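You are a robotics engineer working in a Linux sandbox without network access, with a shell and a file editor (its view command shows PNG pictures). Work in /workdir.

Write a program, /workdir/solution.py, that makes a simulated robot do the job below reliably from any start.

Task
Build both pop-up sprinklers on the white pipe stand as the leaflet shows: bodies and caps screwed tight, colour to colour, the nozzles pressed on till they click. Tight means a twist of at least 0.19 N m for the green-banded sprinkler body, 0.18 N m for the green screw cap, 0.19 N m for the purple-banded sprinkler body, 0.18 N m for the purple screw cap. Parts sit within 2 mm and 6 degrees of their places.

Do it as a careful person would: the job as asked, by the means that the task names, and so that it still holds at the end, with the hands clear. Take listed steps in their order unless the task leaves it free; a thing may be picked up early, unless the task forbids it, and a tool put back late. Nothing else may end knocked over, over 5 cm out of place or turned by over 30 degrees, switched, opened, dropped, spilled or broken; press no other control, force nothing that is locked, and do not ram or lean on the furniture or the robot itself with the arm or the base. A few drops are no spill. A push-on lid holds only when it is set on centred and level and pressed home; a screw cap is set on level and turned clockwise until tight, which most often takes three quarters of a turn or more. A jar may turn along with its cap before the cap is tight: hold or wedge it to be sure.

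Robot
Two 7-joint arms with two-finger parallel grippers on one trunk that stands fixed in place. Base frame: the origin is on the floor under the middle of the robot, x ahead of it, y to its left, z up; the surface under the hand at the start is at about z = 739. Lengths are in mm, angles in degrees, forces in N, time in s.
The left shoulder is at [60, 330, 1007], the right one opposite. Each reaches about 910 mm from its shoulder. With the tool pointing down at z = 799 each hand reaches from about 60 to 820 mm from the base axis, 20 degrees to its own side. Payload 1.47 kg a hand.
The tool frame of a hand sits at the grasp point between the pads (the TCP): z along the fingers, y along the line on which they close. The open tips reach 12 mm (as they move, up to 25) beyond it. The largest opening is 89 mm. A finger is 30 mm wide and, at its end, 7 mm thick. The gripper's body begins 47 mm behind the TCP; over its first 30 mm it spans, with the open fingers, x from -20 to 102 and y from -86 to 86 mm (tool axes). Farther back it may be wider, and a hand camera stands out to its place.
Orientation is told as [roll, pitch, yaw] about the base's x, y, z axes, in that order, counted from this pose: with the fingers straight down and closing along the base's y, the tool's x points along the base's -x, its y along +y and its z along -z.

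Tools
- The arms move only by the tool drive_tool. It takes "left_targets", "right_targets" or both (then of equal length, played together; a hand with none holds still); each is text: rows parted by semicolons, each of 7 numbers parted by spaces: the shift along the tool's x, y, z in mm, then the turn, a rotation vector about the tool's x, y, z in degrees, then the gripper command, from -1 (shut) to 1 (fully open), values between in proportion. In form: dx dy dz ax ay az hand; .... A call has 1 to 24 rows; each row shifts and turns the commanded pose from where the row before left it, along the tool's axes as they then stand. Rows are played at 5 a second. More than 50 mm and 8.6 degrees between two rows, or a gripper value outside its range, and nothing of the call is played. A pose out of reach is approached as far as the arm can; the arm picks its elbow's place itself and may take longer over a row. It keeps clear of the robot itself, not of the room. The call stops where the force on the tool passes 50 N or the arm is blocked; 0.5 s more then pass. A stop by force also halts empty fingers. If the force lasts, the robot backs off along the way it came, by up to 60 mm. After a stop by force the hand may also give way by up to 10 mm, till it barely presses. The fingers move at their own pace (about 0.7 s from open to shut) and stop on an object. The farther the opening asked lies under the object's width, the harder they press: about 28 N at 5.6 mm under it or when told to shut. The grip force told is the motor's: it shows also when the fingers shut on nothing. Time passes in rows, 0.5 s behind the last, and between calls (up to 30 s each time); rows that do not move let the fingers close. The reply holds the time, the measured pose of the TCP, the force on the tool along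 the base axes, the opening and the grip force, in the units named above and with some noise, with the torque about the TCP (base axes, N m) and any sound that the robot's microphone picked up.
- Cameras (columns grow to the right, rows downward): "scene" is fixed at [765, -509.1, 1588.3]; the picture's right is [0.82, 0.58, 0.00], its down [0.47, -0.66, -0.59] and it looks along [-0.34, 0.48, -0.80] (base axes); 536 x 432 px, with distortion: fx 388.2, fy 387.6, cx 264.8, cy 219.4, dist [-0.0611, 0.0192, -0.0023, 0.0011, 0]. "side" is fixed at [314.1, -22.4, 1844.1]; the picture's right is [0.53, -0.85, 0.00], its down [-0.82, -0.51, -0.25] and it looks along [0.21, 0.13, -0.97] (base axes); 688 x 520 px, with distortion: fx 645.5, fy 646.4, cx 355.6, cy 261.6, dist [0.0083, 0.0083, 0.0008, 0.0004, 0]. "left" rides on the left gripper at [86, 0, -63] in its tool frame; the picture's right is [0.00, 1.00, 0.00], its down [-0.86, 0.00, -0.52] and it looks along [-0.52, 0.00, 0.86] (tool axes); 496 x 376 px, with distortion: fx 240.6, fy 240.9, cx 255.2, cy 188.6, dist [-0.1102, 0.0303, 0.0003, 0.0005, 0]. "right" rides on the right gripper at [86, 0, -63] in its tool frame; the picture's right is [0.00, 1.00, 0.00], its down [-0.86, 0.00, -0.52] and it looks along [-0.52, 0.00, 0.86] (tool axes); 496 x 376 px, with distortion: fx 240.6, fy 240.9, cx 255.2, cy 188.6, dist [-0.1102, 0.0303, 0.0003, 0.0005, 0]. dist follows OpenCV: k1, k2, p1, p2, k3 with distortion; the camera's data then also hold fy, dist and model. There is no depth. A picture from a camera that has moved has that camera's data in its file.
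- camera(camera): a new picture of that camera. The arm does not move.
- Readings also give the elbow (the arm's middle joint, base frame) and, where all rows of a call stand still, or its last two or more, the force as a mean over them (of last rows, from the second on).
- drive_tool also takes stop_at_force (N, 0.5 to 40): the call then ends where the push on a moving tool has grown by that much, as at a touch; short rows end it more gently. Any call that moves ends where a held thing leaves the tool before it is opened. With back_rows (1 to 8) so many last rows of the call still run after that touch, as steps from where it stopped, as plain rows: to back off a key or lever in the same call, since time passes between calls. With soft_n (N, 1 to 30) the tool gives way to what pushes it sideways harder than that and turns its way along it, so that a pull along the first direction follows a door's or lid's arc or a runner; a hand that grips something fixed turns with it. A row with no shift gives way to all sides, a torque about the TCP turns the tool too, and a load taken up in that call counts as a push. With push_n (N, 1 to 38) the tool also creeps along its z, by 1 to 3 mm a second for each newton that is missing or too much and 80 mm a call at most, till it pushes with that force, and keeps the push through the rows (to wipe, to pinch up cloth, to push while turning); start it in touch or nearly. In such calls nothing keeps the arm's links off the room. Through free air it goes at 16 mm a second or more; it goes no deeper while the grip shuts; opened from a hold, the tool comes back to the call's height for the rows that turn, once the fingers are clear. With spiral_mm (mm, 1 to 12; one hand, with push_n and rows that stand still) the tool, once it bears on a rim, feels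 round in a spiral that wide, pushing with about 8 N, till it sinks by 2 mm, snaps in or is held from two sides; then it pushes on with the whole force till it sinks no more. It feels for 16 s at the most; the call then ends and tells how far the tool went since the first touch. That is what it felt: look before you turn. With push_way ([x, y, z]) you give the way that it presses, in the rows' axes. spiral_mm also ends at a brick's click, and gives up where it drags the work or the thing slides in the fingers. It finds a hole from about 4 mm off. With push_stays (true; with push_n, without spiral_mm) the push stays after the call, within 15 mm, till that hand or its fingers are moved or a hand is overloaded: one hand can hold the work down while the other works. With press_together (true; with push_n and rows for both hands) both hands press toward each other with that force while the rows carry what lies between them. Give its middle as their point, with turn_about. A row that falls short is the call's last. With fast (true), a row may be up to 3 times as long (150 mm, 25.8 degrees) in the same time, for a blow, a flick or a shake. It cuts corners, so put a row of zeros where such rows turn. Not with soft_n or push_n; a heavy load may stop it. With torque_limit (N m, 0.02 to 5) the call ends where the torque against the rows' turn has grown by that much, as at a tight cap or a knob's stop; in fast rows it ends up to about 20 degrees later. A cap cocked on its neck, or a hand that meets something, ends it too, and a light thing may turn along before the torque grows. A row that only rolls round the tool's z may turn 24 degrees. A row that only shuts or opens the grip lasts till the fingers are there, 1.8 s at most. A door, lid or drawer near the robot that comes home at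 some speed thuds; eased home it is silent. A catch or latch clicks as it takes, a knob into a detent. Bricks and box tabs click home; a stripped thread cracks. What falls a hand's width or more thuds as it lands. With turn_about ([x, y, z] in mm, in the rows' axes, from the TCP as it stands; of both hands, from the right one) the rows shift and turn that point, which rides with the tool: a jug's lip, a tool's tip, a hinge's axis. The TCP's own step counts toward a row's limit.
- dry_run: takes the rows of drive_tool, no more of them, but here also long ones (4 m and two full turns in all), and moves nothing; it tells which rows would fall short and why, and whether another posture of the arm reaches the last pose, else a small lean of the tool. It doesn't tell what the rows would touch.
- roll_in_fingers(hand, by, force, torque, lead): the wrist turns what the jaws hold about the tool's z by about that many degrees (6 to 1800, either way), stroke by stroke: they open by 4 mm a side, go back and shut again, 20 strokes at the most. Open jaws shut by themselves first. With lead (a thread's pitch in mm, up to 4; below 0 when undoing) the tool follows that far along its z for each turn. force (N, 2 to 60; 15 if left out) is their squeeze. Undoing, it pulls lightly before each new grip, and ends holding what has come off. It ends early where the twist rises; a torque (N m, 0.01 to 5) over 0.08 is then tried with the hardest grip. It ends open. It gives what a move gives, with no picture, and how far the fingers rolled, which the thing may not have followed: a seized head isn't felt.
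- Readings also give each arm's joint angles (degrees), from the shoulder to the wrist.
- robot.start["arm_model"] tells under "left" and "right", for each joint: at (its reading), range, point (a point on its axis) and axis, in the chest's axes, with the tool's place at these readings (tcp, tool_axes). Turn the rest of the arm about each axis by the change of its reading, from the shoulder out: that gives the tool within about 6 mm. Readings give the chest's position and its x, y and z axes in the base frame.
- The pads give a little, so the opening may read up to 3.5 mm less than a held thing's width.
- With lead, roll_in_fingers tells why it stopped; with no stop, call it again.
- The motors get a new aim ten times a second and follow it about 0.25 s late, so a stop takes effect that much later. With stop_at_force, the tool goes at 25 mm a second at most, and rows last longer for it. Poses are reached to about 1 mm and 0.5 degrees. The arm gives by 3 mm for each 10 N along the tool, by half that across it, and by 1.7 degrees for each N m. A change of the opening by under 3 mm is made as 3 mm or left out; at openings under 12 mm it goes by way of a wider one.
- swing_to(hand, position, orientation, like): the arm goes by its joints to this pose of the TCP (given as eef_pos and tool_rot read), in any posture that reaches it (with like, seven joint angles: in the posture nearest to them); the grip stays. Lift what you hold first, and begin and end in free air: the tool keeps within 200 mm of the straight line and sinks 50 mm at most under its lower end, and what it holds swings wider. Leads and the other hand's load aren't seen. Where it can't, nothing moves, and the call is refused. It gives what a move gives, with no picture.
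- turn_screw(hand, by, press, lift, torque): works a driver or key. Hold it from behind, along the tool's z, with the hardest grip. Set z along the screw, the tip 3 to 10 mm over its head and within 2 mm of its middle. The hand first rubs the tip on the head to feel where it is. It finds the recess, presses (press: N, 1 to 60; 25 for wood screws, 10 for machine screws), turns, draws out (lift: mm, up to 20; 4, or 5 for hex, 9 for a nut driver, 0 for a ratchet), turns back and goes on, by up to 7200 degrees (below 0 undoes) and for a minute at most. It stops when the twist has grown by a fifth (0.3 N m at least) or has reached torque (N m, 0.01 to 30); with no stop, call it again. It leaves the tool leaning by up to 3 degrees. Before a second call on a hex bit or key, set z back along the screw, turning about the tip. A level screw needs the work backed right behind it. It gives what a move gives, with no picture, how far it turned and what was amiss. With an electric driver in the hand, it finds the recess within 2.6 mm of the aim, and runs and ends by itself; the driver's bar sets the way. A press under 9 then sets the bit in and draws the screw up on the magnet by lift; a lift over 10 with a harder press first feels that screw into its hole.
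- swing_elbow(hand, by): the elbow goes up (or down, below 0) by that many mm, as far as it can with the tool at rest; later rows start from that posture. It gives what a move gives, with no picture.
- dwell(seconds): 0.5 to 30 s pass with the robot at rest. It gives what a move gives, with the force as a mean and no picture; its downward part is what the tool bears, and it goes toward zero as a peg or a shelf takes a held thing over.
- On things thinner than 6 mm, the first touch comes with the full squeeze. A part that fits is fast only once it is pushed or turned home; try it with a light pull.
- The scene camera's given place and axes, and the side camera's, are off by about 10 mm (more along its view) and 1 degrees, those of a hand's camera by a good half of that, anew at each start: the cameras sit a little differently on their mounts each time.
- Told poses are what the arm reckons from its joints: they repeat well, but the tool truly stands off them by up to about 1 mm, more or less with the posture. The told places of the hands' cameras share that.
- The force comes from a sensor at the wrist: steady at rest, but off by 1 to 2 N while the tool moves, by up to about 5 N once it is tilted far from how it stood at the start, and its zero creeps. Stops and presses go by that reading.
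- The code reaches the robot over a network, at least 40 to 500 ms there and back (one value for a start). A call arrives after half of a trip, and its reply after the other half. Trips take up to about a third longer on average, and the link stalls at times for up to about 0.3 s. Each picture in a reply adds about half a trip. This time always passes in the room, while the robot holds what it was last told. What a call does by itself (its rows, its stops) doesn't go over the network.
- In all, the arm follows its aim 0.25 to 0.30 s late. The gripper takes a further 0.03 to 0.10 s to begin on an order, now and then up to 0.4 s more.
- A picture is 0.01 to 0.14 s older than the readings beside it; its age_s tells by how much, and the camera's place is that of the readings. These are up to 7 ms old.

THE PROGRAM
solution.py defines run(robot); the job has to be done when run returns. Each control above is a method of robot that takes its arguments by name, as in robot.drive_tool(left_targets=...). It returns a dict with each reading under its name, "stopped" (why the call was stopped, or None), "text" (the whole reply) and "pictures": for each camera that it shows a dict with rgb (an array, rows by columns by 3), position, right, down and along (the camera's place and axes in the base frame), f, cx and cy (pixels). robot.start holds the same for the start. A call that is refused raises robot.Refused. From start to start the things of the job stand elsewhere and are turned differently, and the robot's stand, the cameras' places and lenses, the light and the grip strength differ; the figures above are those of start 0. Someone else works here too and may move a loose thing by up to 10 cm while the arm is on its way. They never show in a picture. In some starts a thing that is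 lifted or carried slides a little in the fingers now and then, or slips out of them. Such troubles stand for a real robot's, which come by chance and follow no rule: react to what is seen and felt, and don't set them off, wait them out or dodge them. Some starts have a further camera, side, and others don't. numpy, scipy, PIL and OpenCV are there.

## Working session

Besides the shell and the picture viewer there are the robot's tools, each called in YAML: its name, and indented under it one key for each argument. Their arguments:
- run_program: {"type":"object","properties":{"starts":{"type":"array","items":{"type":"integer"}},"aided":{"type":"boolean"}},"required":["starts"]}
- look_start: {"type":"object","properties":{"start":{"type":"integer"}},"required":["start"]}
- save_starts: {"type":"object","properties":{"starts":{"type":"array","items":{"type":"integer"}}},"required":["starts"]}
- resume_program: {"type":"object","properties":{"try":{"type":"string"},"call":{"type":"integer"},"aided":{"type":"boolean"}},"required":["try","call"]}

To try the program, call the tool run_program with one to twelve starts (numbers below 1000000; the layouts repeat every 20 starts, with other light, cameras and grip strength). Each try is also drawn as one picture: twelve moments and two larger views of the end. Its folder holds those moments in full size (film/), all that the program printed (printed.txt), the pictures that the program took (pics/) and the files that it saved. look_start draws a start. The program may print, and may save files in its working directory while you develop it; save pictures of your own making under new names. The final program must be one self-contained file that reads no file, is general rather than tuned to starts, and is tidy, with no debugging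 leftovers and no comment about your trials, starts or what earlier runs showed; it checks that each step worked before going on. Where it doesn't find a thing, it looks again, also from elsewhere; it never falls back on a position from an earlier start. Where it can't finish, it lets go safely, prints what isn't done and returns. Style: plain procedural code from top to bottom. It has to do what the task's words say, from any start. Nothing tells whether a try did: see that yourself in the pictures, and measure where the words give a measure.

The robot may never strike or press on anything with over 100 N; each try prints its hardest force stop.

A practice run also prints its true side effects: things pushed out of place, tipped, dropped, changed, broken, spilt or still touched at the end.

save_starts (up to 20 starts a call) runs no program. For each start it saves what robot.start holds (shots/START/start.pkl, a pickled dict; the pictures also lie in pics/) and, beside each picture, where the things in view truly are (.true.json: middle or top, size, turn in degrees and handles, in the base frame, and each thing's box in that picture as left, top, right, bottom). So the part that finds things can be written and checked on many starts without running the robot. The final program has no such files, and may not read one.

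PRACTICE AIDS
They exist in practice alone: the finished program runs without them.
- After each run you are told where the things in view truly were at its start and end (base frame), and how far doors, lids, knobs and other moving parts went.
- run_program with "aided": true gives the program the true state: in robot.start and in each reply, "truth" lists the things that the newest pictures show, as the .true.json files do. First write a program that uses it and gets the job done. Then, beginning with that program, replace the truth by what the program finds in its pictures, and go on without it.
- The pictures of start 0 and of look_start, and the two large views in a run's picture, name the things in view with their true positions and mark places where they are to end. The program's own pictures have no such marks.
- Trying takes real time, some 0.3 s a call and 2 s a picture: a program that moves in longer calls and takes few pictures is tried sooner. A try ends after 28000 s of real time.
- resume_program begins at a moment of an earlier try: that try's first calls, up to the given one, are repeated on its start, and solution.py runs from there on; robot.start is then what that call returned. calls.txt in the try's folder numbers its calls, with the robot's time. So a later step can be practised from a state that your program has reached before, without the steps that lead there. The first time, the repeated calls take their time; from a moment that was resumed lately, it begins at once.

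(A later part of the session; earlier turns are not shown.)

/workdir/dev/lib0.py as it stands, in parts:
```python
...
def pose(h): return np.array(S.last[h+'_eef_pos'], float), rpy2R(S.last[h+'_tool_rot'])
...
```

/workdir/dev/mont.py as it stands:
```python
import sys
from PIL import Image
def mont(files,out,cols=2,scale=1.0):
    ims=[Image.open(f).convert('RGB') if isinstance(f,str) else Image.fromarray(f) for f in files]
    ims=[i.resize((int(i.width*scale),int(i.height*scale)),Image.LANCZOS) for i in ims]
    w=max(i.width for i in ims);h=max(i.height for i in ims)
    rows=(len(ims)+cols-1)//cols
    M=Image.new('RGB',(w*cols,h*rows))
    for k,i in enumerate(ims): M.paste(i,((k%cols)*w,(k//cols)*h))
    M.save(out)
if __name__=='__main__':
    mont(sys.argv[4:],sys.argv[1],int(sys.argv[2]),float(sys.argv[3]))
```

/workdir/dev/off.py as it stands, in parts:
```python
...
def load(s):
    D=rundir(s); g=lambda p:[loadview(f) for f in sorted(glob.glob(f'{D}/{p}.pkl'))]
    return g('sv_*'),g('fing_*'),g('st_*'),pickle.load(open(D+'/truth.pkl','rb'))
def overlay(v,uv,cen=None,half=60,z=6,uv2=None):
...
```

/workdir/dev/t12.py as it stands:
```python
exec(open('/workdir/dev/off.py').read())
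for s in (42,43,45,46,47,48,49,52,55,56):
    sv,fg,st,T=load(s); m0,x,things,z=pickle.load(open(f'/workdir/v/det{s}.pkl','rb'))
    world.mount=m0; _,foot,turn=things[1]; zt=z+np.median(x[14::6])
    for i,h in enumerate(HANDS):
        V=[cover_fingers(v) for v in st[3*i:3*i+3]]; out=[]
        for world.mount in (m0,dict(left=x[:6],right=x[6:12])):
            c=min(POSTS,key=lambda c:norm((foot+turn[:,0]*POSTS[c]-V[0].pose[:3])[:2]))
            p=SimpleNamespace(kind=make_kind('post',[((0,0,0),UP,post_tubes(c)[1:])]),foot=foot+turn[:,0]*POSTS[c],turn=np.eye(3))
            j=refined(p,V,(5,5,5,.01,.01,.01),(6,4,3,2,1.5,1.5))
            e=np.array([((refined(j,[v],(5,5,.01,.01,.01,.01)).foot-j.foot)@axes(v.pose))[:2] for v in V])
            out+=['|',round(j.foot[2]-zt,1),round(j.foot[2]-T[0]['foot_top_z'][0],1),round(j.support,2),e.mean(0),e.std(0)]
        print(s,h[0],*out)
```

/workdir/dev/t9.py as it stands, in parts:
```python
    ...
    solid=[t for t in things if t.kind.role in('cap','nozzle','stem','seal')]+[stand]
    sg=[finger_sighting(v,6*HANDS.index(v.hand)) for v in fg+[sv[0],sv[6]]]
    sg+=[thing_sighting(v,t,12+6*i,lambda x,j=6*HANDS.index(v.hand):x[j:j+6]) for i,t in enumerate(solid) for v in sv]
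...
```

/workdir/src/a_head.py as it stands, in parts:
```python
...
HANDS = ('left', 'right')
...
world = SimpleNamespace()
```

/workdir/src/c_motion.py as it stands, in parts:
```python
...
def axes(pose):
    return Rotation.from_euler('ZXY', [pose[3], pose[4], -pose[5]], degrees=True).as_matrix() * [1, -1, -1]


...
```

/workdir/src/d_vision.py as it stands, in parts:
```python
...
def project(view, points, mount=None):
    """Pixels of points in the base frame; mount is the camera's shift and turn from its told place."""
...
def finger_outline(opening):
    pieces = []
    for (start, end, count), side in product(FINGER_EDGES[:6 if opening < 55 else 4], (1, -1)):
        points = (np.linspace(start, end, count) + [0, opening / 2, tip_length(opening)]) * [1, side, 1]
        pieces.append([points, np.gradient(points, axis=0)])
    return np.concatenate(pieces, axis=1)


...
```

```bash
cd /workdir; cat > dev/t13.py <<'E'
exec(open('/workdir/dev/off.py').read())
ims=[]
for s,i in ((43,1),(52,0)):
    sv,fg,st,T=load(s); m0,x,things,z=pickle.load(open(f'/workdir/v/det{s}.pkl','rb'))
    print(m0[HANDS[i]],x[6*i:6*i+6])
    for world.mount in (m0,dict(left=x[:6],right=x[6:12])):
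        v=fg[i]; u=project(v,finger_outline(v.opening)[0]@axes(v.pose).T+v.pose[:3]); v2=SimpleNamespace(image=255*(v.image/255)**.6); ims.append(overlay(v2,u,half=70,z=3.5))
        v=sv[6*i]; u=project(v,finger_outline(v.opening)[0]@axes(v.pose).T+v.pose[:3]); v2=SimpleNamespace(image=255*(v.image/255)**.6); ims.append(overlay(v2,u[u[:,0]<250],half=40,z=6))
mont(ims,'/workdir/v/a.png',4,1)
E
python dev/t13.py
```

```text
[ 4.64 -2.42 -8.91 -0.16  0.44 -0.47] [ 4.68 -0.49 -8.91  0.11  0.48 -0.26]
[ -1.96   5.11 -13.23  -0.03  -0.09  -0.02] [ -1.52   6.58 -14.44  -0.25  -0.13  -0.13]
```

View /workdir/v/a.png

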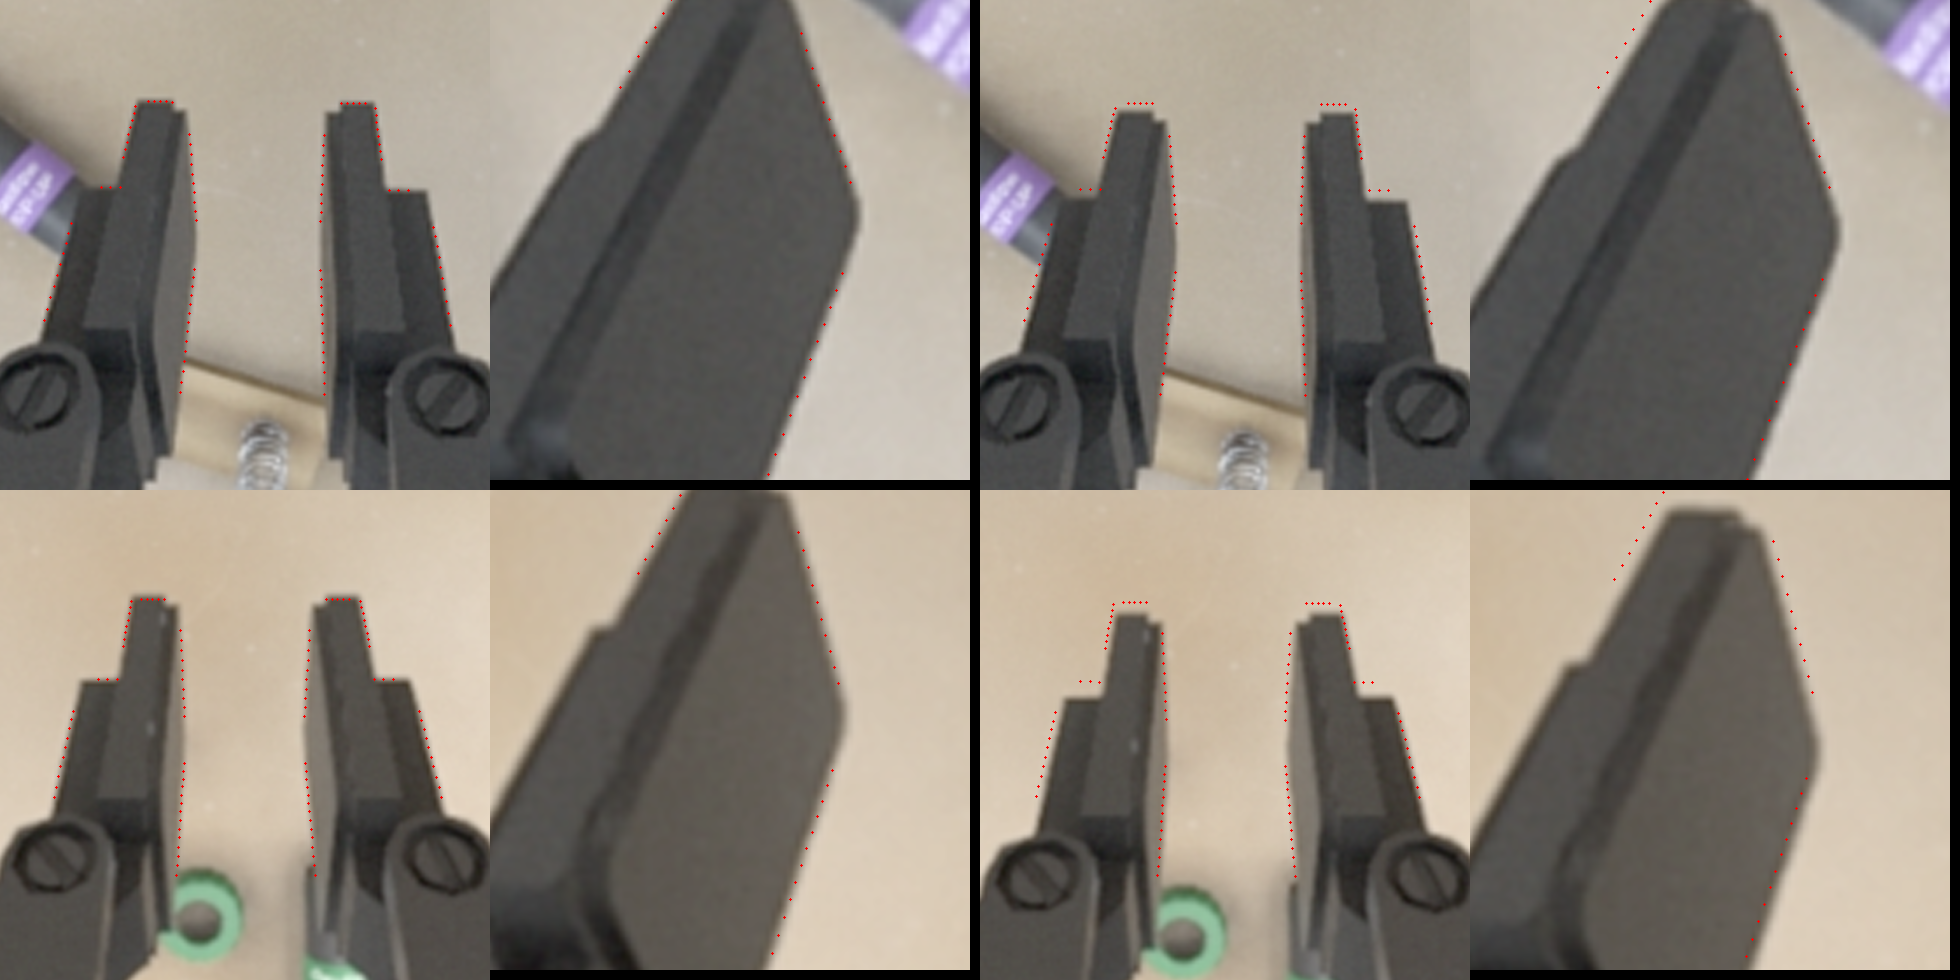

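```bash
cd /workdir; sed -i 's/for v in fg+\[sv\[0\],sv\[6\]\]\]/for v in fg+[sv[0],sv[6]]]*20/' dev/t9.py; python dev/t9.py 42 43 45 46 47 > v/o1.txt & python dev/t9.py 48 49 52 55 56 > v/o2.txt; wait; cat v/o1.txt v/o2.txt | grep BA| cut -c1-190; python dev/t12.py
```

```text
BA 9 [ 0.2   0.17 -0.29  0.09 -0.08  0.07] [ 0.21  0.38 -0.43  0.12 -0.04  0.15] z [-0.55 -0.59 -0.21 -0.17 -0.58 -0.66  0.3   0.08 -1.23] 0.92
BA 5 [-0.06  0.35 -0.37  0.21  0.03 -0.02] [ 0.12  0.25 -0.34  0.06  0.01  0.16] z [0.63 0.18 0.88 0.82 0.79 0.25 0.87 1.29 0.32] 0.92
BA 7 [ 0.22 -0.07 -0.22 -0.06 -0.06  0.14] [ 0.13 -0.1  -0.18 -0.05 -0.02  0.13] z [ 0.32  0.15  0.15  0.49  0.71  0.25  1.08  1.18 -0.16] 0.92
BA 5 [ 0.21 -0.21 -0.17 -0.11 -0.11  0.01] [ 0.04 -0.15 -0.2  -0.11 -0.01  0.03] z [-0.94 -0.24 -0.77 -0.1  -0.07 -1.42  1.15 -0.16 -1.45] 0.93
BA 9 [ 0.08 -0.27 -0.12 -0.17 -0.08 -0.11] [-0.19 -0.05 -0.2  -0.04  0.07 -0.05] z [-0.28 -1.18 -0.75 -1.09 -0.08 -1.14 -0.83 -0.19 -1.31] 0.92
BA 9 [-0.03  0.18 -0.43  0.12  0.03  0.02] [-0.18 -0.27 -0.1  -0.17  0.1  -0.01] z [ 0.29 -1.05  0.   -0.36 -0.2  -0.57 -0.47  0.39 -0.52] 0.89
BA 5 [ 0.11 -0.19 -0.2  -0.13 -0.04  0.04] [-0.54  0.13 -0.24  0.02  0.23 -0.05] z [ 0.19  0.5   0.08  0.06  0.13 -1.69  0.69  0.56 -0.1 ] 0.91
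BA 7 [-0.13 -0.87  0.06 -0.49  0.03 -0.08] [-0.49  0.8  -0.48  0.53  0.2  -0.18] z [-0.26  0.08 -0.64  0.96  0.15  0.02  0.07  0.66 -0.69] 0.91
BA 5 [ 0.11  0.14 -0.19 -0.   -0.02  0.09] [-0.1   0.19 -0.41  0.11  0.07  0.03] z [ 0.49 -0.68  0.08 -0.15 -0.07  0.12  0.04  0.51 -0.4 ] 0.92
BA 9 [-0.09  0.12 -0.38  0.05  0.   -0.08] [-0.42  0.3  -0.33  0.16  0.16 -0.12] z [0.54 0.5  1.01 0.4  0.79 0.36 0.95 1.18 0.15] 0.92
42 l | 0.6 -0.1 0.75 [0.   0.12] [0.11 0.07] | 0.5 -0.2 0.75 [0.01 0.1 ] [0.11 0.07]
42 r | 0.4 -0.4 0.76 [ 0.04 -0.1 ] [0.13 0.09] | 0.4 -0.3 0.75 [ 0.06 -0.04] [0.14 0.08]
43 l | -0.9 -0.4 0.59 [-0.09 -0.07] [0.17 0.29] | 0.5 1.0 0.9 [ 0.04 -0.07] [0.11 0.08]
43 r | 1.5 2.0 0.76 [ 0.03 -0.07] [0.12 0.08] | 1.6 2.2 0.78 [0.02 0.03] [0.12 0.09]
45 l | -0.4 -0.2 0.62 [0.   0.17] [0.06 0.  ] | -0.2 -0.0 0.62 [-0.01  0.22] [0.09 0.02]
45 r | 0.0 0.2 0.71 [0.03 0.19] [0.02 0.03] | 0.1 0.3 0.69 [0.04 0.27] [0.05 0.07]
46 l | 0.5 -0.1 0.59 [0.03 0.13] [0.11 0.09] | 0.6 0.1 0.59 [0.02 0.06] [0.13 0.09]
46 r | 1.5 0.9 0.7 [0.09 0.04] [0.2  0.11] | 1.7 1.2 0.7 [0.09 0.05] [0.19 0.11]
47 l | 0.4 -0.7 0.68 [ 0.   -0.12] [0.05 0.04] | 0.7 -0.4 0.68 [-0.   -0.25] [0.05 0.07]
47 r | 1.1 0.1 0.66 [ 0.02 -0.27] [0.03 0.06] | 1.2 0.2 0.66 [ 0.01 -0.26] [0.03 0.05]
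48 l | -0.2 -0.5 0.8 [ 0.02 -0.17] [0.04 0.05] | -0.5 -0.8 0.79 [ 0.02 -0.14] [0.06 0.06]
48 r | 0.3 0.1 0.62 [ 0.04 -0.31] [0.03 0.04] | 0.6 0.4 0.65 [ 0.01 -0.21] [0.05 0.02]
49 l | -0.3 -0.4 0.69 [ 0.02 -0.05] [0.1  0.05] | 0.1 -0.1 0.69 [ 0.02 -0.07] [0.1  0.06]
49 r | -0.0 -0.2 0.81 [-0.04 -0.12] [0.19 0.13] | 0.2 0.0 0.81 [-0.    0.03] [0.19 0.13]
52 l | 0.2 0.2 0.54 [0.11 0.3 ] [0.19 0.1 ] | 1.3 1.3 0.55 [0.08 0.29] [0.12 0.11]
52 r | -0.1 -0.1 0.65 [-0.09 -0.04] [0.12 0.15] | 0.8 0.8 0.81 [-0.   -0.27] [0.04 0.09]
55 l | 0.2 -0.0 0.84 [-0.02 -0.04] [0.09 0.07] | 0.5 0.2 0.84 [-0.02 -0.01] [0.09 0.06]
55 r | 0.4 0.1 0.82 [-0.   -0.02] [0.04 0.03] | 0.2 -0.0 0.8 [0.01 0.07] [0.04 0.03]
56 l | -0.2 0.4 0.65 [ 0.   -0.15] [0.07 0.1 ] | -0.2 0.4 0.65 [ 0.02 -0.21] [0.06 0.12]
56 r | 0.4 1.0 0.76 [-0.02 -0.19] [0.08 0.1 ] | 0.2 0.9 0.77 [-0.01 -0.16] [0.09 0.08]
```

```bash
cd /workdir; cat dev/man0.py | head -90; sed -n 1,60p dev/e7.py
```

```text
def tipz(w): return 12+np.sqrt(55**2-(w/2-8.9)**2)-42.04
def precise(h,p,R,tol=.3,n=8):
    p=np.array(p,float); move(h,p,R,settle=1)
    for i in range(n):
        p0,Ra=pose(h); e=p-p0
        if np.linalg.norm(e[:2])<tol and abs(e[2])<2*tol: break
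        play(h,[np.r_[Ra.T@e*.6,0,0,0]])
    print('  precise',i,np.round(p-pose(h)[0],1))
def park(h): swing(h,[350,SHOULDER[h][1]*1.6,1050],ori(np.sign(SHOULDER[h][1])*30,0))
def pick(h,xy,ztip,w,yaw=None,opening=None,close=0,hi=960):
    R=ori(azim(h,xy) if yaw is None else yaw,0); p=np.r_[xy[:2],ztip+tipz(w)]
    swing(h,[p[0],p[1],hi],R); grip(h,opening or w+20)
    precise(h,p+[0,0,25],R,1); precise(h,p,R); rep(h,'before'); grip(h,w+5); grip(h,close); rep(h,'gripped')
    move(h,p+[0,0,15],step=5); move(h,[p[0],p[1],hi]); rep(h,'lifted')
    return p,R
def putback(h,p,R,w,hi=960):
    swing(h,[p[0],p[1],hi],R); move(h,p+[0,0,8],R); move(h,p-[0,0,4],R,step=2,stop_at_force=4); rep(h,'down'); grip(h,w+20); move(h,[p[0],p[1],hi])
def extra(r): print('   >>',[l for l in r['text'].split('\n') if not l.startswith(('left_','right_','chest','time_s'))])
def where(name,near=None,c='scene'):
    T=[t for t in S.robot.camera(camera=c)['truth'] if t['name'].startswith(name)]
    if near is not None: T.sort(key=lambda t:np.linalg.norm(np.array(t['centre'][:2])-near))
    for t in T[:1]: print('   truth',t['name'],t['centre'],t['yaw'],t['tilt'],t['foot_top_z'])
    return T[0] if T else None
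def rep(h, tag=''):
    r=S.last
    print(tag, 't',r['time_s'],'p', r[h+'_eef_pos'], 'r', r[h+'_tool_rot'], 'F', r[h+'_ft_force'], 'T', r[h+'_ft_torque'], 'w', r[h+'_gripper_width'], r[h+'_gripper_force'], (r['stopped'] or '')[:110],[l for l in r['text'].split('\n') if not l.startswith(('left','right','chest','time_s','stopped'))] or '')
CAL=dict(left=[-2.78,2.72,10.01,0.02,0.26,-0.19],right=[2.45,-0.66,5.47,0.23,0.39,-0.11])
def see(h,name,t0,tubes,reaches=(5,4,3,2,1.5)):
    p=snap(h,name); v=mkview(dict(pic=p,last=S.last),h)
    par,ims,st=ba([(v,'C',lambda p:(np.eye(3),np.r_[p['t'],t0[2]],tubes))],dict(C=CAL[h],t=t0[:2]),['t'],reaches)
    u=ims[0][1]; cv2.imwrite(name+'_fit.png',overlay(v,u,(u.min(0)+u.max(0))/2,75,3)[...,::-1])
    print('   see',name,np.round(t0[:2],1),np.round(par['t'],2),np.round(st[0,:2],2)); return par['t']
def pick2(h,name,tubes,zt,w,yaw,hi,near=None,opening=None):
    for k in range(3):
        t=where(name,near); xy=np.array(t['centre'][:2]); R=ori(yaw,0)
        swing(h,np.r_[xy,hi],R); grip(h,opening or w+22); move(h,np.r_[xy,t['foot_top_z'][1]+32],R,settle=1)
        if np.linalg.norm(np.array(where(name,near,h)['centre'][:2])-xy)<2: break
    xy=see(h,name.replace(' ','_'),np.r_[xy,739],tubes,(2,1.5))
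    p=np.r_[xy,739+zt+tipz(w)]; precise(h,p,R); grip(h,w+5); grip(h,0); rep(h,'gripped')
    p0,Ra=pose(h); off=Ra.T@(np.r_[xy,739]-p0); print('   off',off.round(2))
    move(h,p+[0,0,15],step=5); move(h,[p[0],p[1],hi]); return off
def present(h,off,G,ztop,tubes,name,yaw,hi,gap=22):
    R=ori(yaw,0); p=np.r_[G,ztop+gap]-R@off
    swing(h,np.r_[p[:2],max(hi,p[2])],R); move(h,p,R,settle=1)
    G=see(h,name,np.r_[G,ztop],tubes)
    precise(h,np.r_[G,ztop+2]-R@off,R); return G,R
def lower(h,off,G,z,R,f=4,step=2):
    r=move(h,np.r_[G,z]-R@off,R,step=step,stop_at_force=f); rep(h,'lower'); p0,Ra=pose(h); b=p0+Ra@off
    print('   bottom at',np.round(b[:2]-G,1),round(b[2]-739,1)); return r
def brief(h,tag,zo):
    r=S.last; print(tag,'b',np.round(np.array(r[h+'_eef_pos'])-[0,0,739+zo],1),'r',r[h+'_tool_rot'],'F',r[h+'_ft_force'],'T',r[h+'_ft_torque'],r[h+'_gripper_width'],(r['stopped'] or '')[:70],[l for l in r['text'].split('\n') if not l.startswith(('left','right','chest','time_s','stopped'))] or '')
def run(robot):
    init(robot); h='left'; Z=739
    grip(h,60); move(h,pose(h)[0]+[0,0,120])
    G=np.array([493,145.]); BT=[(18.4,16.5,-30,0)]
    off=pick2(h,'short riser stem',[(15,0,1,3),(8.3,0,3,92),(7,4.8,92,99)],80,17,-14,1000)
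    G,R=present(h,off,G,Z+127,BT,'bodytop',-23,1000)
    lower(h,off,G,Z+45,R,step=4); grip(h,40); move(h,pose(h)[0]+[0,0,25]); t=where('short riser stem',c=h); snap(h,'stem_in'); move(h,pose(h)[0]+[0,0,60])
    top=t['foot_top_z'][1]; ST=[(8.3,0,-15,-7),(7,4.8,-7,0)]
    off=pick2(h,'short riser spring',[(11.2,9.4,58.5,59.5)],52,22,-10,1000)
    G2,R=present(h,off,G,top,ST,'stemtop',-23,1000)
    lower(h,off,G2,top-20,R); lower(h,off,G2,Z+127+2-52,R,step=4);  grip(h,40); move(h,pose(h)[0]+[0,0,35]); where('short riser spring',c=h); snap(h,'spring_in'); move(h,pose(h)[0]+[0,0,40])
    off=pick2(h,'wiper seal',[(18,0,6,8),(12,8.9,8,14)],9,24,60,960,[710,201],50)
    G2,R=present(h,off,G,top,ST,'stemtop2',-23,960)
    lower(h,off,G2,top-14,R); lower(h,off,G,Z+116,R); grip(h,45); move(h,pose(h)[0]+[0,0,35]); where('wiper',G,c=h); snap(h,'seal_in'); move(h,pose(h)[0]+[0,0,20])
    off=pick2(h,'green screw',[(22.75,0,.5,15.8),(21.06,12.53,17.9,18)],3,46,0,960)
    G2,R=present(h,off,G,top,ST,'stemtop3',127,960,30)
    lower(h,off,G,Z+110,R); 
    for i in range(7):
        r=play(h,[np.r_[0,0,0,0,0,14]]*3,push_n=6,torque_limit=0.1); rep(h,'turn')
        if r['stopped']: break
    where('green screw'); where('white')
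```

```bash
cd /workdir; sed -n 1,45p dev/e9.py; cut -c1-170 runs/013_start0/printed.txt | awk 'NR%2==0' | tail -42
```

```text
def run(robot):
    init(robot); h='left'; Z=739
    G=np.array([492.5,145.3]); R=ori(-23,0); top=896; ST=[(8.3,0,-15,-7),(7,4.8,-7,0)]
    brief(h,'start',34.4)
    play(h,[np.r_[0,0,-8,0,0,0]]); brief(h,'eased',34.4)
    grip(h,45); move(h,pose(h)[0]+[0,0,45]); where('wiper',G,c=h); snap(h,'seal_in'); move(h,pose(h)[0]+[0,0,30])
    off=pick2(h,'green screw',[(22.75,0,.5,15.8),(21.06,12.53,17.9,18)],3,46,0,960)
    G2,R=present(h,off,G,top,ST+[(18,0,-30,-28),(12,8.9,-28,-22)],'stemtop3',127,960,30)
    lower(h,off,G2,Z+110,R); zo=off[2]
    tight=False
    for k in range(6):
        play(h,[np.r_[0,0,3,0,0,0]]); brief(h,'press',zo)
        for i in range(7):
            r=play(h,[np.r_[0,0,.07,0,0,14]]*3,torque_limit=0.12); brief(h,'turn',zo)
            if r['stopped']: tight=True; break
        if tight: break
        play(h,[np.r_[0,0,-3,0,0,0]]); grip(h,56); brief(h,'open',zo); play(h,[np.r_[0,0,0,0,0,-21]]*14); precise(h,np.r_[G2,pose(h)[0][2]],R,.6); grip(h,0); brief(h,'shut',zo)
    for i in range(20):
        play(h,[np.r_[0,0,0,0,0,1]]*2); brief(h,'slow',zo)
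        if S.last[h+'_ft_torque'][2]>.3: break
    where('green screw',c=h); where('white',c=h); where('green-b',c=h)
    grip(h,56); brief(h,'open',zo); move(h,pose(h)[0]+[0,0,55]); snap(h,'cap_on'); where('green screw',c=h); move(h,pose(h)[0]+[0,0,30])
    off=pick2(h,'nozzle filter',[(6.7,3.15,20.5,22)],14,13.3,0,960,[518,261],40); zo=off[2]
    ST2=ST+[(22.75,0,-39.5,-24.2),(21.06,12.53,-22.1,-22)]
    G2,R=present(h,off,G,top,ST2,'stemtop4',-23,960,30)
    lower(h,off,G2,top-12,R); grip(h,30); brief(h,'open',zo); move(h,pose(h)[0]+[0,0,15]); snap(h,'fil_in'); where('nozzle filter',G,c=h); move(h,pose(h)[0]+[0,0,30])
    off=pick2(h,'yellow',[(10.45,0,0,15.6),(9.5,2.25,16.9,17)],4,21,-90,960,None,40); zo=off[2]
    G2,R=present(h,off,G,top,ST2,'stemtop5',-23,960,30)
    lower(h,off,G2,top-14,R)
    for i in range(24):
        play(h,[np.r_[0,0,1,0,0,0]]); brief(h,'press',zo)
        if S.last[h+'_ft_force'][2]>36: break
    where('yellow',c=h);
    for i in range(16):
        play(h,[np.r_[0,0,-2,0,0,0]]); brief(h,'pull',zo)
        if S.last[h+'_ft_force'][2]<-2: break
    grip(h,40); move(h,pose(h)[0]+[0,0,25]); snap(h,'noz_on'); where('yellow',c=h); where('short riser stem',c=h)
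shut b [492.8 144.  122. ] r [-0.1, 0.1, -53.2] F [-1.8, -2.0, 0.7] T [0.06, 0.05, 0.0] 45.6  
turn b [491.8 144.  121.7] r [-0.1, 0.0, -95.3] F [-6.4, -1.2, 6.5] T [-0.05, 0.28, 0.03] 45.6  
turn b [492.8 146.3 120.7] r [0.1, 0.2, -179.1] F [-4.2, 1.3, 5.7] T [0.02, 0.05, 0.02] 45.6  
turn b [493.7 147.2 119.9] r [0.2, -0.1, 97.1] F [-0.4, 2.6, 3.3] T [0.04, 0.15, 0.03] 45.6  
turn b [494.9 146.1 119. ] r [0.3, -0.3, 12.9] F [2.3, 0.7, 3.5] T [0.08, 0.11, 0.03] 45.6  
  precise 1 [-0.5 -0.2  0.1]
press b [492.6 144.1 120. ] r [0.1, 0.0, -53.2] F [-4.5, 0.1, 5.3] T [0.1, 0.04, -0.01] 46.1  
turn b [492.6 144.8 119.9] r [-0.1, -0.3, -137.1] F [-6.1, 1.2, 7.2] T [0.02, 0.21, 0.04] 46.1  
turn b [493.2 147.  118.4] r [0.0, 0.0, 139.2] F [-5.6, 3.7, 6.7] T [0.04, 0.0, 0.03] 46.1  
slow b [493.9 147.5 118.1] r [-0.2, 0.0, 105.1] F [-0.3, -0.8, 0.0] T [-0.02, -0.03, 0.34] 45.6  
   truth white pipe stand [522.0, 93.0, 765.0] -77.0 0 [739.0, 792.0]
open b [493.9 147.5 118.1] r [-0.3, 0.0, 104.6] F [-0.1, -0.1, -0.1] T [0.02, -0.01, 0.01] 55.9  
   truth nozzle filter [518.0, 261.0, 750.0] -48.0 0 [739.0, 761.0]
   truth nozzle filter [518.0, 261.0, 750.0] -48.0 0 [739.0, 761.0]
  precise 7 [-0.2 -0.5 -0.5]
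   off [-0.3   0.34 39.4 ]
   see stemtop4 [492.5 145.3] [493.77 147.75] [0.5  0.67]
lower t 390.5 p [494.3, 148.3, 923.1] r [0.1, 0.0, 157.0] F [-0.3, -0.3, 0.6] T [0.05, 0.0, 0.01] w 13.3 27.9  
open b [494.3 148.3 144.7] r [0.1, 0.0, 157.0] F [0.1, -0.2, 0.4] T [0.05, 0.02, 0.0] 29.6  
   truth yellow spray nozzle [720.0, 87.0, 747.0] 92.0 0 [739.0, 756.0]
   truth yellow spray nozzle [720.0, 87.0, 747.0] 92.0 0 [739.0, 756.0]
  precise 2 [-0.1 -0.1 -0.2]
   off [-1.00e-02  9.00e-02  2.91e+01]
  precise 7 [0.2 0.8 0.6]
   bottom at [-0.1 -0.8] 156.1
press b [493.1 147.1 156.1] r [-0.1, 0.1, 156.9] F [-0.6, 0.0, 2.2] T [0.07, 0.05, -0.01] 20.7  
press b [493.2 147.1 156. ] r [-0.1, 0.1, 156.9] F [-1.9, 1.0, 6.1] T [0.05, 0.1, 0.0] 20.7  
press b [493.1 147.2 155.8] r [-0.1, 0.1, 156.9] F [-3.5, 1.7, 9.4] T [0.07, 0.14, 0.0] 20.7  
press b [493.4 147.  154.6] r [-0.1, 0.2, 156.9] F [-4.4, 1.7, 11.2] T [0.13, 0.18, 0.0] 20.7  
press b [493.4 147.1 154.6] r [-0.1, 0.3, 156.9] F [-3.9, 1.0, 12.7] T [0.09, 0.13, 0.0] 20.7  
press b [493.3 147.3 153.9] r [-0.1, 0.4, 156.9] F [-5.2, 1.6, 16.0] T [0.08, 0.19, 0.0] 20.7  
press b [493.7 147.1 150.4] r [-0.1, 0.4, 156.9] F [-3.4, 0.7, 13.3] T [0.07, 0.11, 0.0] 20.7  ['heard: snap']
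press b [493.8 147.1 150.4] r [-0.1, 0.4, 156.9] F [-5.3, 1.3, 16.2] T [0.08, 0.11, 0.0] 20.7  
press b [494.  147.1 150.1] r [-0.1, 0.4, 156.9] F [-6.4, 1.9, 19.5] T [0.11, 0.19, 0.01] 20.7  
press b [494.2 146.8 149.8] r [-0.2, 0.6, 157.0] F [-6.8, 3.4, 22.2] T [0.14, 0.16, 0.02] 20.7  
press b [494.3 146.8 149.7] r [-0.1, 0.8, 157.0] F [-7.5, 2.9, 25.5] T [0.14, 0.16, 0.03] 20.7  
press b [495.5 146.5 146.7] r [-0.1, 0.9, 157.1] F [-4.5, 2.0, 22.9] T [0.06, 0.2, 0.08] 20.7  
pull b [495.6 146.5 146.4] r [-0.1, 0.8, 157.1] F [-5.1, 2.1, 20.9] T [0.04, 0.08, 0.06] 20.7  
pull b [495.6 146.5 146.4] r [-0.1, 0.7, 157.1] F [-1.7, 0.4, 13.8] T [0.03, 0.01, 0.06] 20.7  
pull b [495.5 146.6 146.4] r [-0.1, 0.7, 157.0] F [1.4, -1.2, 6.5] T [-0.01, -0.11, 0.05] 20.7  
pull b [494.4 147.1 146.5] r [-0.1, 0.5, 157.0] F [2.4, -1.5, 0.4] T [-0.05, -0.17, 0.04] 20.7  
   truth yellow spray nozzle [492.0, 148.0, 898.0] 158.0 2 [889.0, 907.0]
```

```bash
cd /workdir && ls src dev && cat src/a_head.py src/b_model.py
```

```text
dev:
c1.py
c2.py
c3.py
c4.py
crop.py
d1.py
d2.py
e1.py
e2.py
e3.py
e4.py
e5.py
e6.py
e7.py
e8.py
e9.py
f1.py
f2.py
kin.py
lib0.py
man0.py
mont.py
off.py
par0.pkl
par1.pkl
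par2.pkl
ref.pkl
show.py
t1.py
t10.py
t11.py
t12.py
t13.py
t2.py
t3.py
t4.py
t5.py
t6.py
t7.py
t8.py
t9.py
vis0.py

src:
a_head.py
b_model.py
c_motion.py
d_vision.py
e_search.py
"""Builds the two pop-up sprinklers on the pipe stand.

Lengths are in mm, angles in degrees, forces in N and torques in N m.  A hand's pose is the
vector [x, y, z, yaw, lean, tilt]: yaw is where its camera side points, tilt lifts that side,
and lean tips the line on which the fingers close.  A part's pose is its foot and its axis.
"""
from functools import cache, partial
from itertools import product
from types import SimpleNamespace

import cv2
import numpy as np
from numpy.linalg import norm
from scipy import ndimage
from scipy.spatial import KDTree
from scipy.spatial.transform import Rotation

HANDS = ('left', 'right')
SIDE = {'left': 1, 'right': -1}
SHOULDER = {hand: np.array([60., 330. * SIDE[hand], 1007.]) for hand in HANDS}
WIDE_OPEN = 88.7
UP = np.array([0., 0., 1.])

world = SimpleNamespace()



# ---------------------------------------------------------------- the kit

# Every part is a stack of tubes: (outer radius, bore radius, from, to, colour).
def body_tubes(length, colour):
    return [(18.4, 10, 0, 18, 'dark'), (18.4, 0, 18, 42, colour), (18.4, 16, 42, length, 'dark')]


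def stem_tubes(length):
    return [(15, 0, 1, 3, 'grey'), (8.3, 0, 3, length - 7, 'grey'), (7, 4.8, length - 7, length, 'grey')]


def spring_tubes(length):
    return [(11.2, 9.4, 0, 1, 'wire'), (11.2, 0, 1, length - 1, 'wire'), (11.2, 9.4, length - 1, length, 'wire')]


def cap_tubes(colour):
    return [(22.75, 19, 0.5, 15.8, colour), (21.06, 12.53, 17.9, 18, colour)]


def nozzle_tubes(colour):
    return [(10.45, 7.3, 0, 15.6, colour), (9.5, 2.25, 16.9, 17, colour)]


SEAL_TUBES = [(15.5, 8.9, 0, 6, 'light'), (18, 0, 6, 8, 'light'), (12, 8.9, 8, 14, 'light')]
FILTER_TUBES = [(4.3, 0, 2, 20.5, 'wire'), (6.7, 3.15, 20.5, 22, 'white')]

# The stand as rods (foot, axis, tubes) about the middle between its posts.
POSTS = {'green': -60., 'purple': 60.}
CROSS_PIPE = [(16, 0, -82, -58, 'dark'), (13.4, 0, -58, -26, 'light'), (16.3, 0, -26, 26, 'light'),
              (13.4, 0, 26, 58, 'light'), (16, 0, 58, 82, 'dark')]
MAIN_PIPE = [(16.3, 0, -86, -36, 'light'), (13.4, 0, -36, 36, 'light'), (16.3, 0, 36, 86, 'light')]
PIPES = [((0, 0, 17), (1, 0, 0), MAIN_PIPE), ((-115, 0, 17), (0, 1, 0), CROSS_PIPE),
         ((115, 0, 17), (0, 1, 0), CROSS_PIPE + [(7.5, 0, 82, 112, 'yellow')])]
HOLDER_RODS = [((-30, 0, 12), UP, [(8, 0, 0, 26, 'wood')]), ((30, 0, 12), UP, [(9, 5, 0, 12, 'grey')]),
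               *[((0, y, 12), (1, 0, 0), [(0, 0, -60, 0, 'wood'), (0, 0, 0, 60, 'wood')]) for y in (-25, 25)],
               *[((x, 0, 12), (0, 1, 0), [(0, 0, -25, 25, 'wood')]) for x in (-60, 60)]]


def post_tubes(colour):
    return [(17, 0, 34, 42, colour), (9.86, 0, 42, 50.8, 'grey'), (8, 6.08, 52.9, 53, 'grey')]


# Edges of a finger that its camera sees, from the pad's face and the tip: start, end, sample count.
FINGER_EDGES = [((13, 2.5, 1), (13, 6, 1), 5), ((16.24, 6.8, -4), (16.24, 6.8, -14), 8),
                ((9, 0, -1.43), (-9, 0, -1.43), 10), ((-14.08, 0, -7), (-14.08, 0, -28), 14),
                ((7, 8.8, -10.38), (7, 11.5, -10.38), 3), ((8.06, 13.85, -18), (8.06, 13.85, -33), 10)]


def rod_patches(rods):
    """Points just under the skin of each tube, with their colour."""
    patches = []
    for foot, axis, tubes in rods:
        for radius, _, low, high, colour in filter(lambda tube: tube[0], tubes):
            ring = spin('z', np.arange(0, 360, 30))[:, :, 0] * (radius - 1.5)
            points = np.vstack([ring + height * UP for height in np.arange(high, low, -6)])
            patches.append((points @ frame_along(axis).T + foot, colour))
    return patches


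def sheet(width, front, back):
    """Points of a rectangle whose front and back edges are given as (y, z)."""
    across, along = grid(0.5, 1 / int(6 + width / 20), 2).T
    return np.c_[across * width, np.outer(0.5 - along, front) + np.outer(0.5 + along, back)]


def border(width, front, back):
    """Points along the sides and the front of a level rectangle."""
    corners = [(-width / 2, back, 0), (-width / 2, front, 0), (width / 2, front, 0), (width / 2, back, 0)]
    return np.vstack([np.linspace(start, end, 100) for start, end in zip(corners, corners[1:])])


def make_kind(name, rods=(), sheets=(), **more):
    return SimpleNamespace(**{'name': name, 'rods': rods, 'patches': rod_patches(rods) + list(sheets),
                              'rests': [(0, 0)], 'role': None, 'yaws': range(0, 360, 4), 'beside': None, **more})


def part_kind(name, tubes, hold, perches=()):
    """A part that is gripped at the height hold.  Its rests are (height of the foot, pitch of the axis)."""
    profile = np.array([(radius, height) for radius, _, low, high, _ in tubes for height in (low, high)])
    radius, length = profile.max(0)
    pitches = np.radians(np.arange(90, 100))
    feet = (profile @ [np.sin(pitches), -np.cos(pitches)]).max(0)
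    lying = np.argmin(feet + length / 2 * np.cos(pitches))
    rests = [(height, 0) for height in (0, *perches)] + [(feet[lying], 90 + lying), (length, 180)]
    return make_kind(name, [((0, 0, 0), UP, tubes)], role=name.split()[-1], tubes=tubes, radius=radius,
                     length=length, hold=hold, rests=rests)


def make_kit():
    """The parts of each sprinkler in the leaflet's order."""
    seal, sieve = part_kind('seal', SEAL_TUBES, 11), part_kind('filter', FILTER_TUBES, 21)
    return {colour: [part_kind(f'{colour} body', body_tubes(85 + extra, colour), 67 + extra),
                     part_kind(f'{size} stem', stem_tubes(99 + extra), 87 + extra),
                     part_kind(f'{size} spring', spring_tubes(59.5 + extra), 56 + extra, [12]),
                     seal, part_kind(f'{colour} cap', cap_tubes(colour), 10), sieve,
                     part_kind(f'{tip} nozzle', nozzle_tubes(tip), 11)]
            for colour, size, tip, extra in (('green', 'short', 'yellow', 0), ('purple', 'tall', 'red', 35))}


def make_props():
    posts = [((x, 0, 0), UP, post_tubes(colour)) for colour, x in POSTS.items()]
    on_top, off_top = (np.vstack([border(1400 - 2 * way * gap, way * gap, 300) for gap in (4, 15, 40)]) for way in (1, -1))
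    return SimpleNamespace(
        table=make_kind('table', sheets=[(on_top, 'bare')], beside=(off_top, 'bare'), yaws=np.arange(-115, -65, 0.5)),
        leaflet=make_kind('leaflet', sheets=[(sheet(410, (5, 6), (40, 55)), 'light')],
                          beside=(border(440, -7, 0), 'any'), yaws=range(-140, -40)),
        stand=make_kind('stand', PIPES + posts),
        holder=make_kind('holder', HOLDER_RODS, [(sheet(110, (-20, 12), (20, 12)), 'wood')],
                         beside=(np.r_[border(140, -35, 35), border(140, 35, -35)], 'wood')))
```

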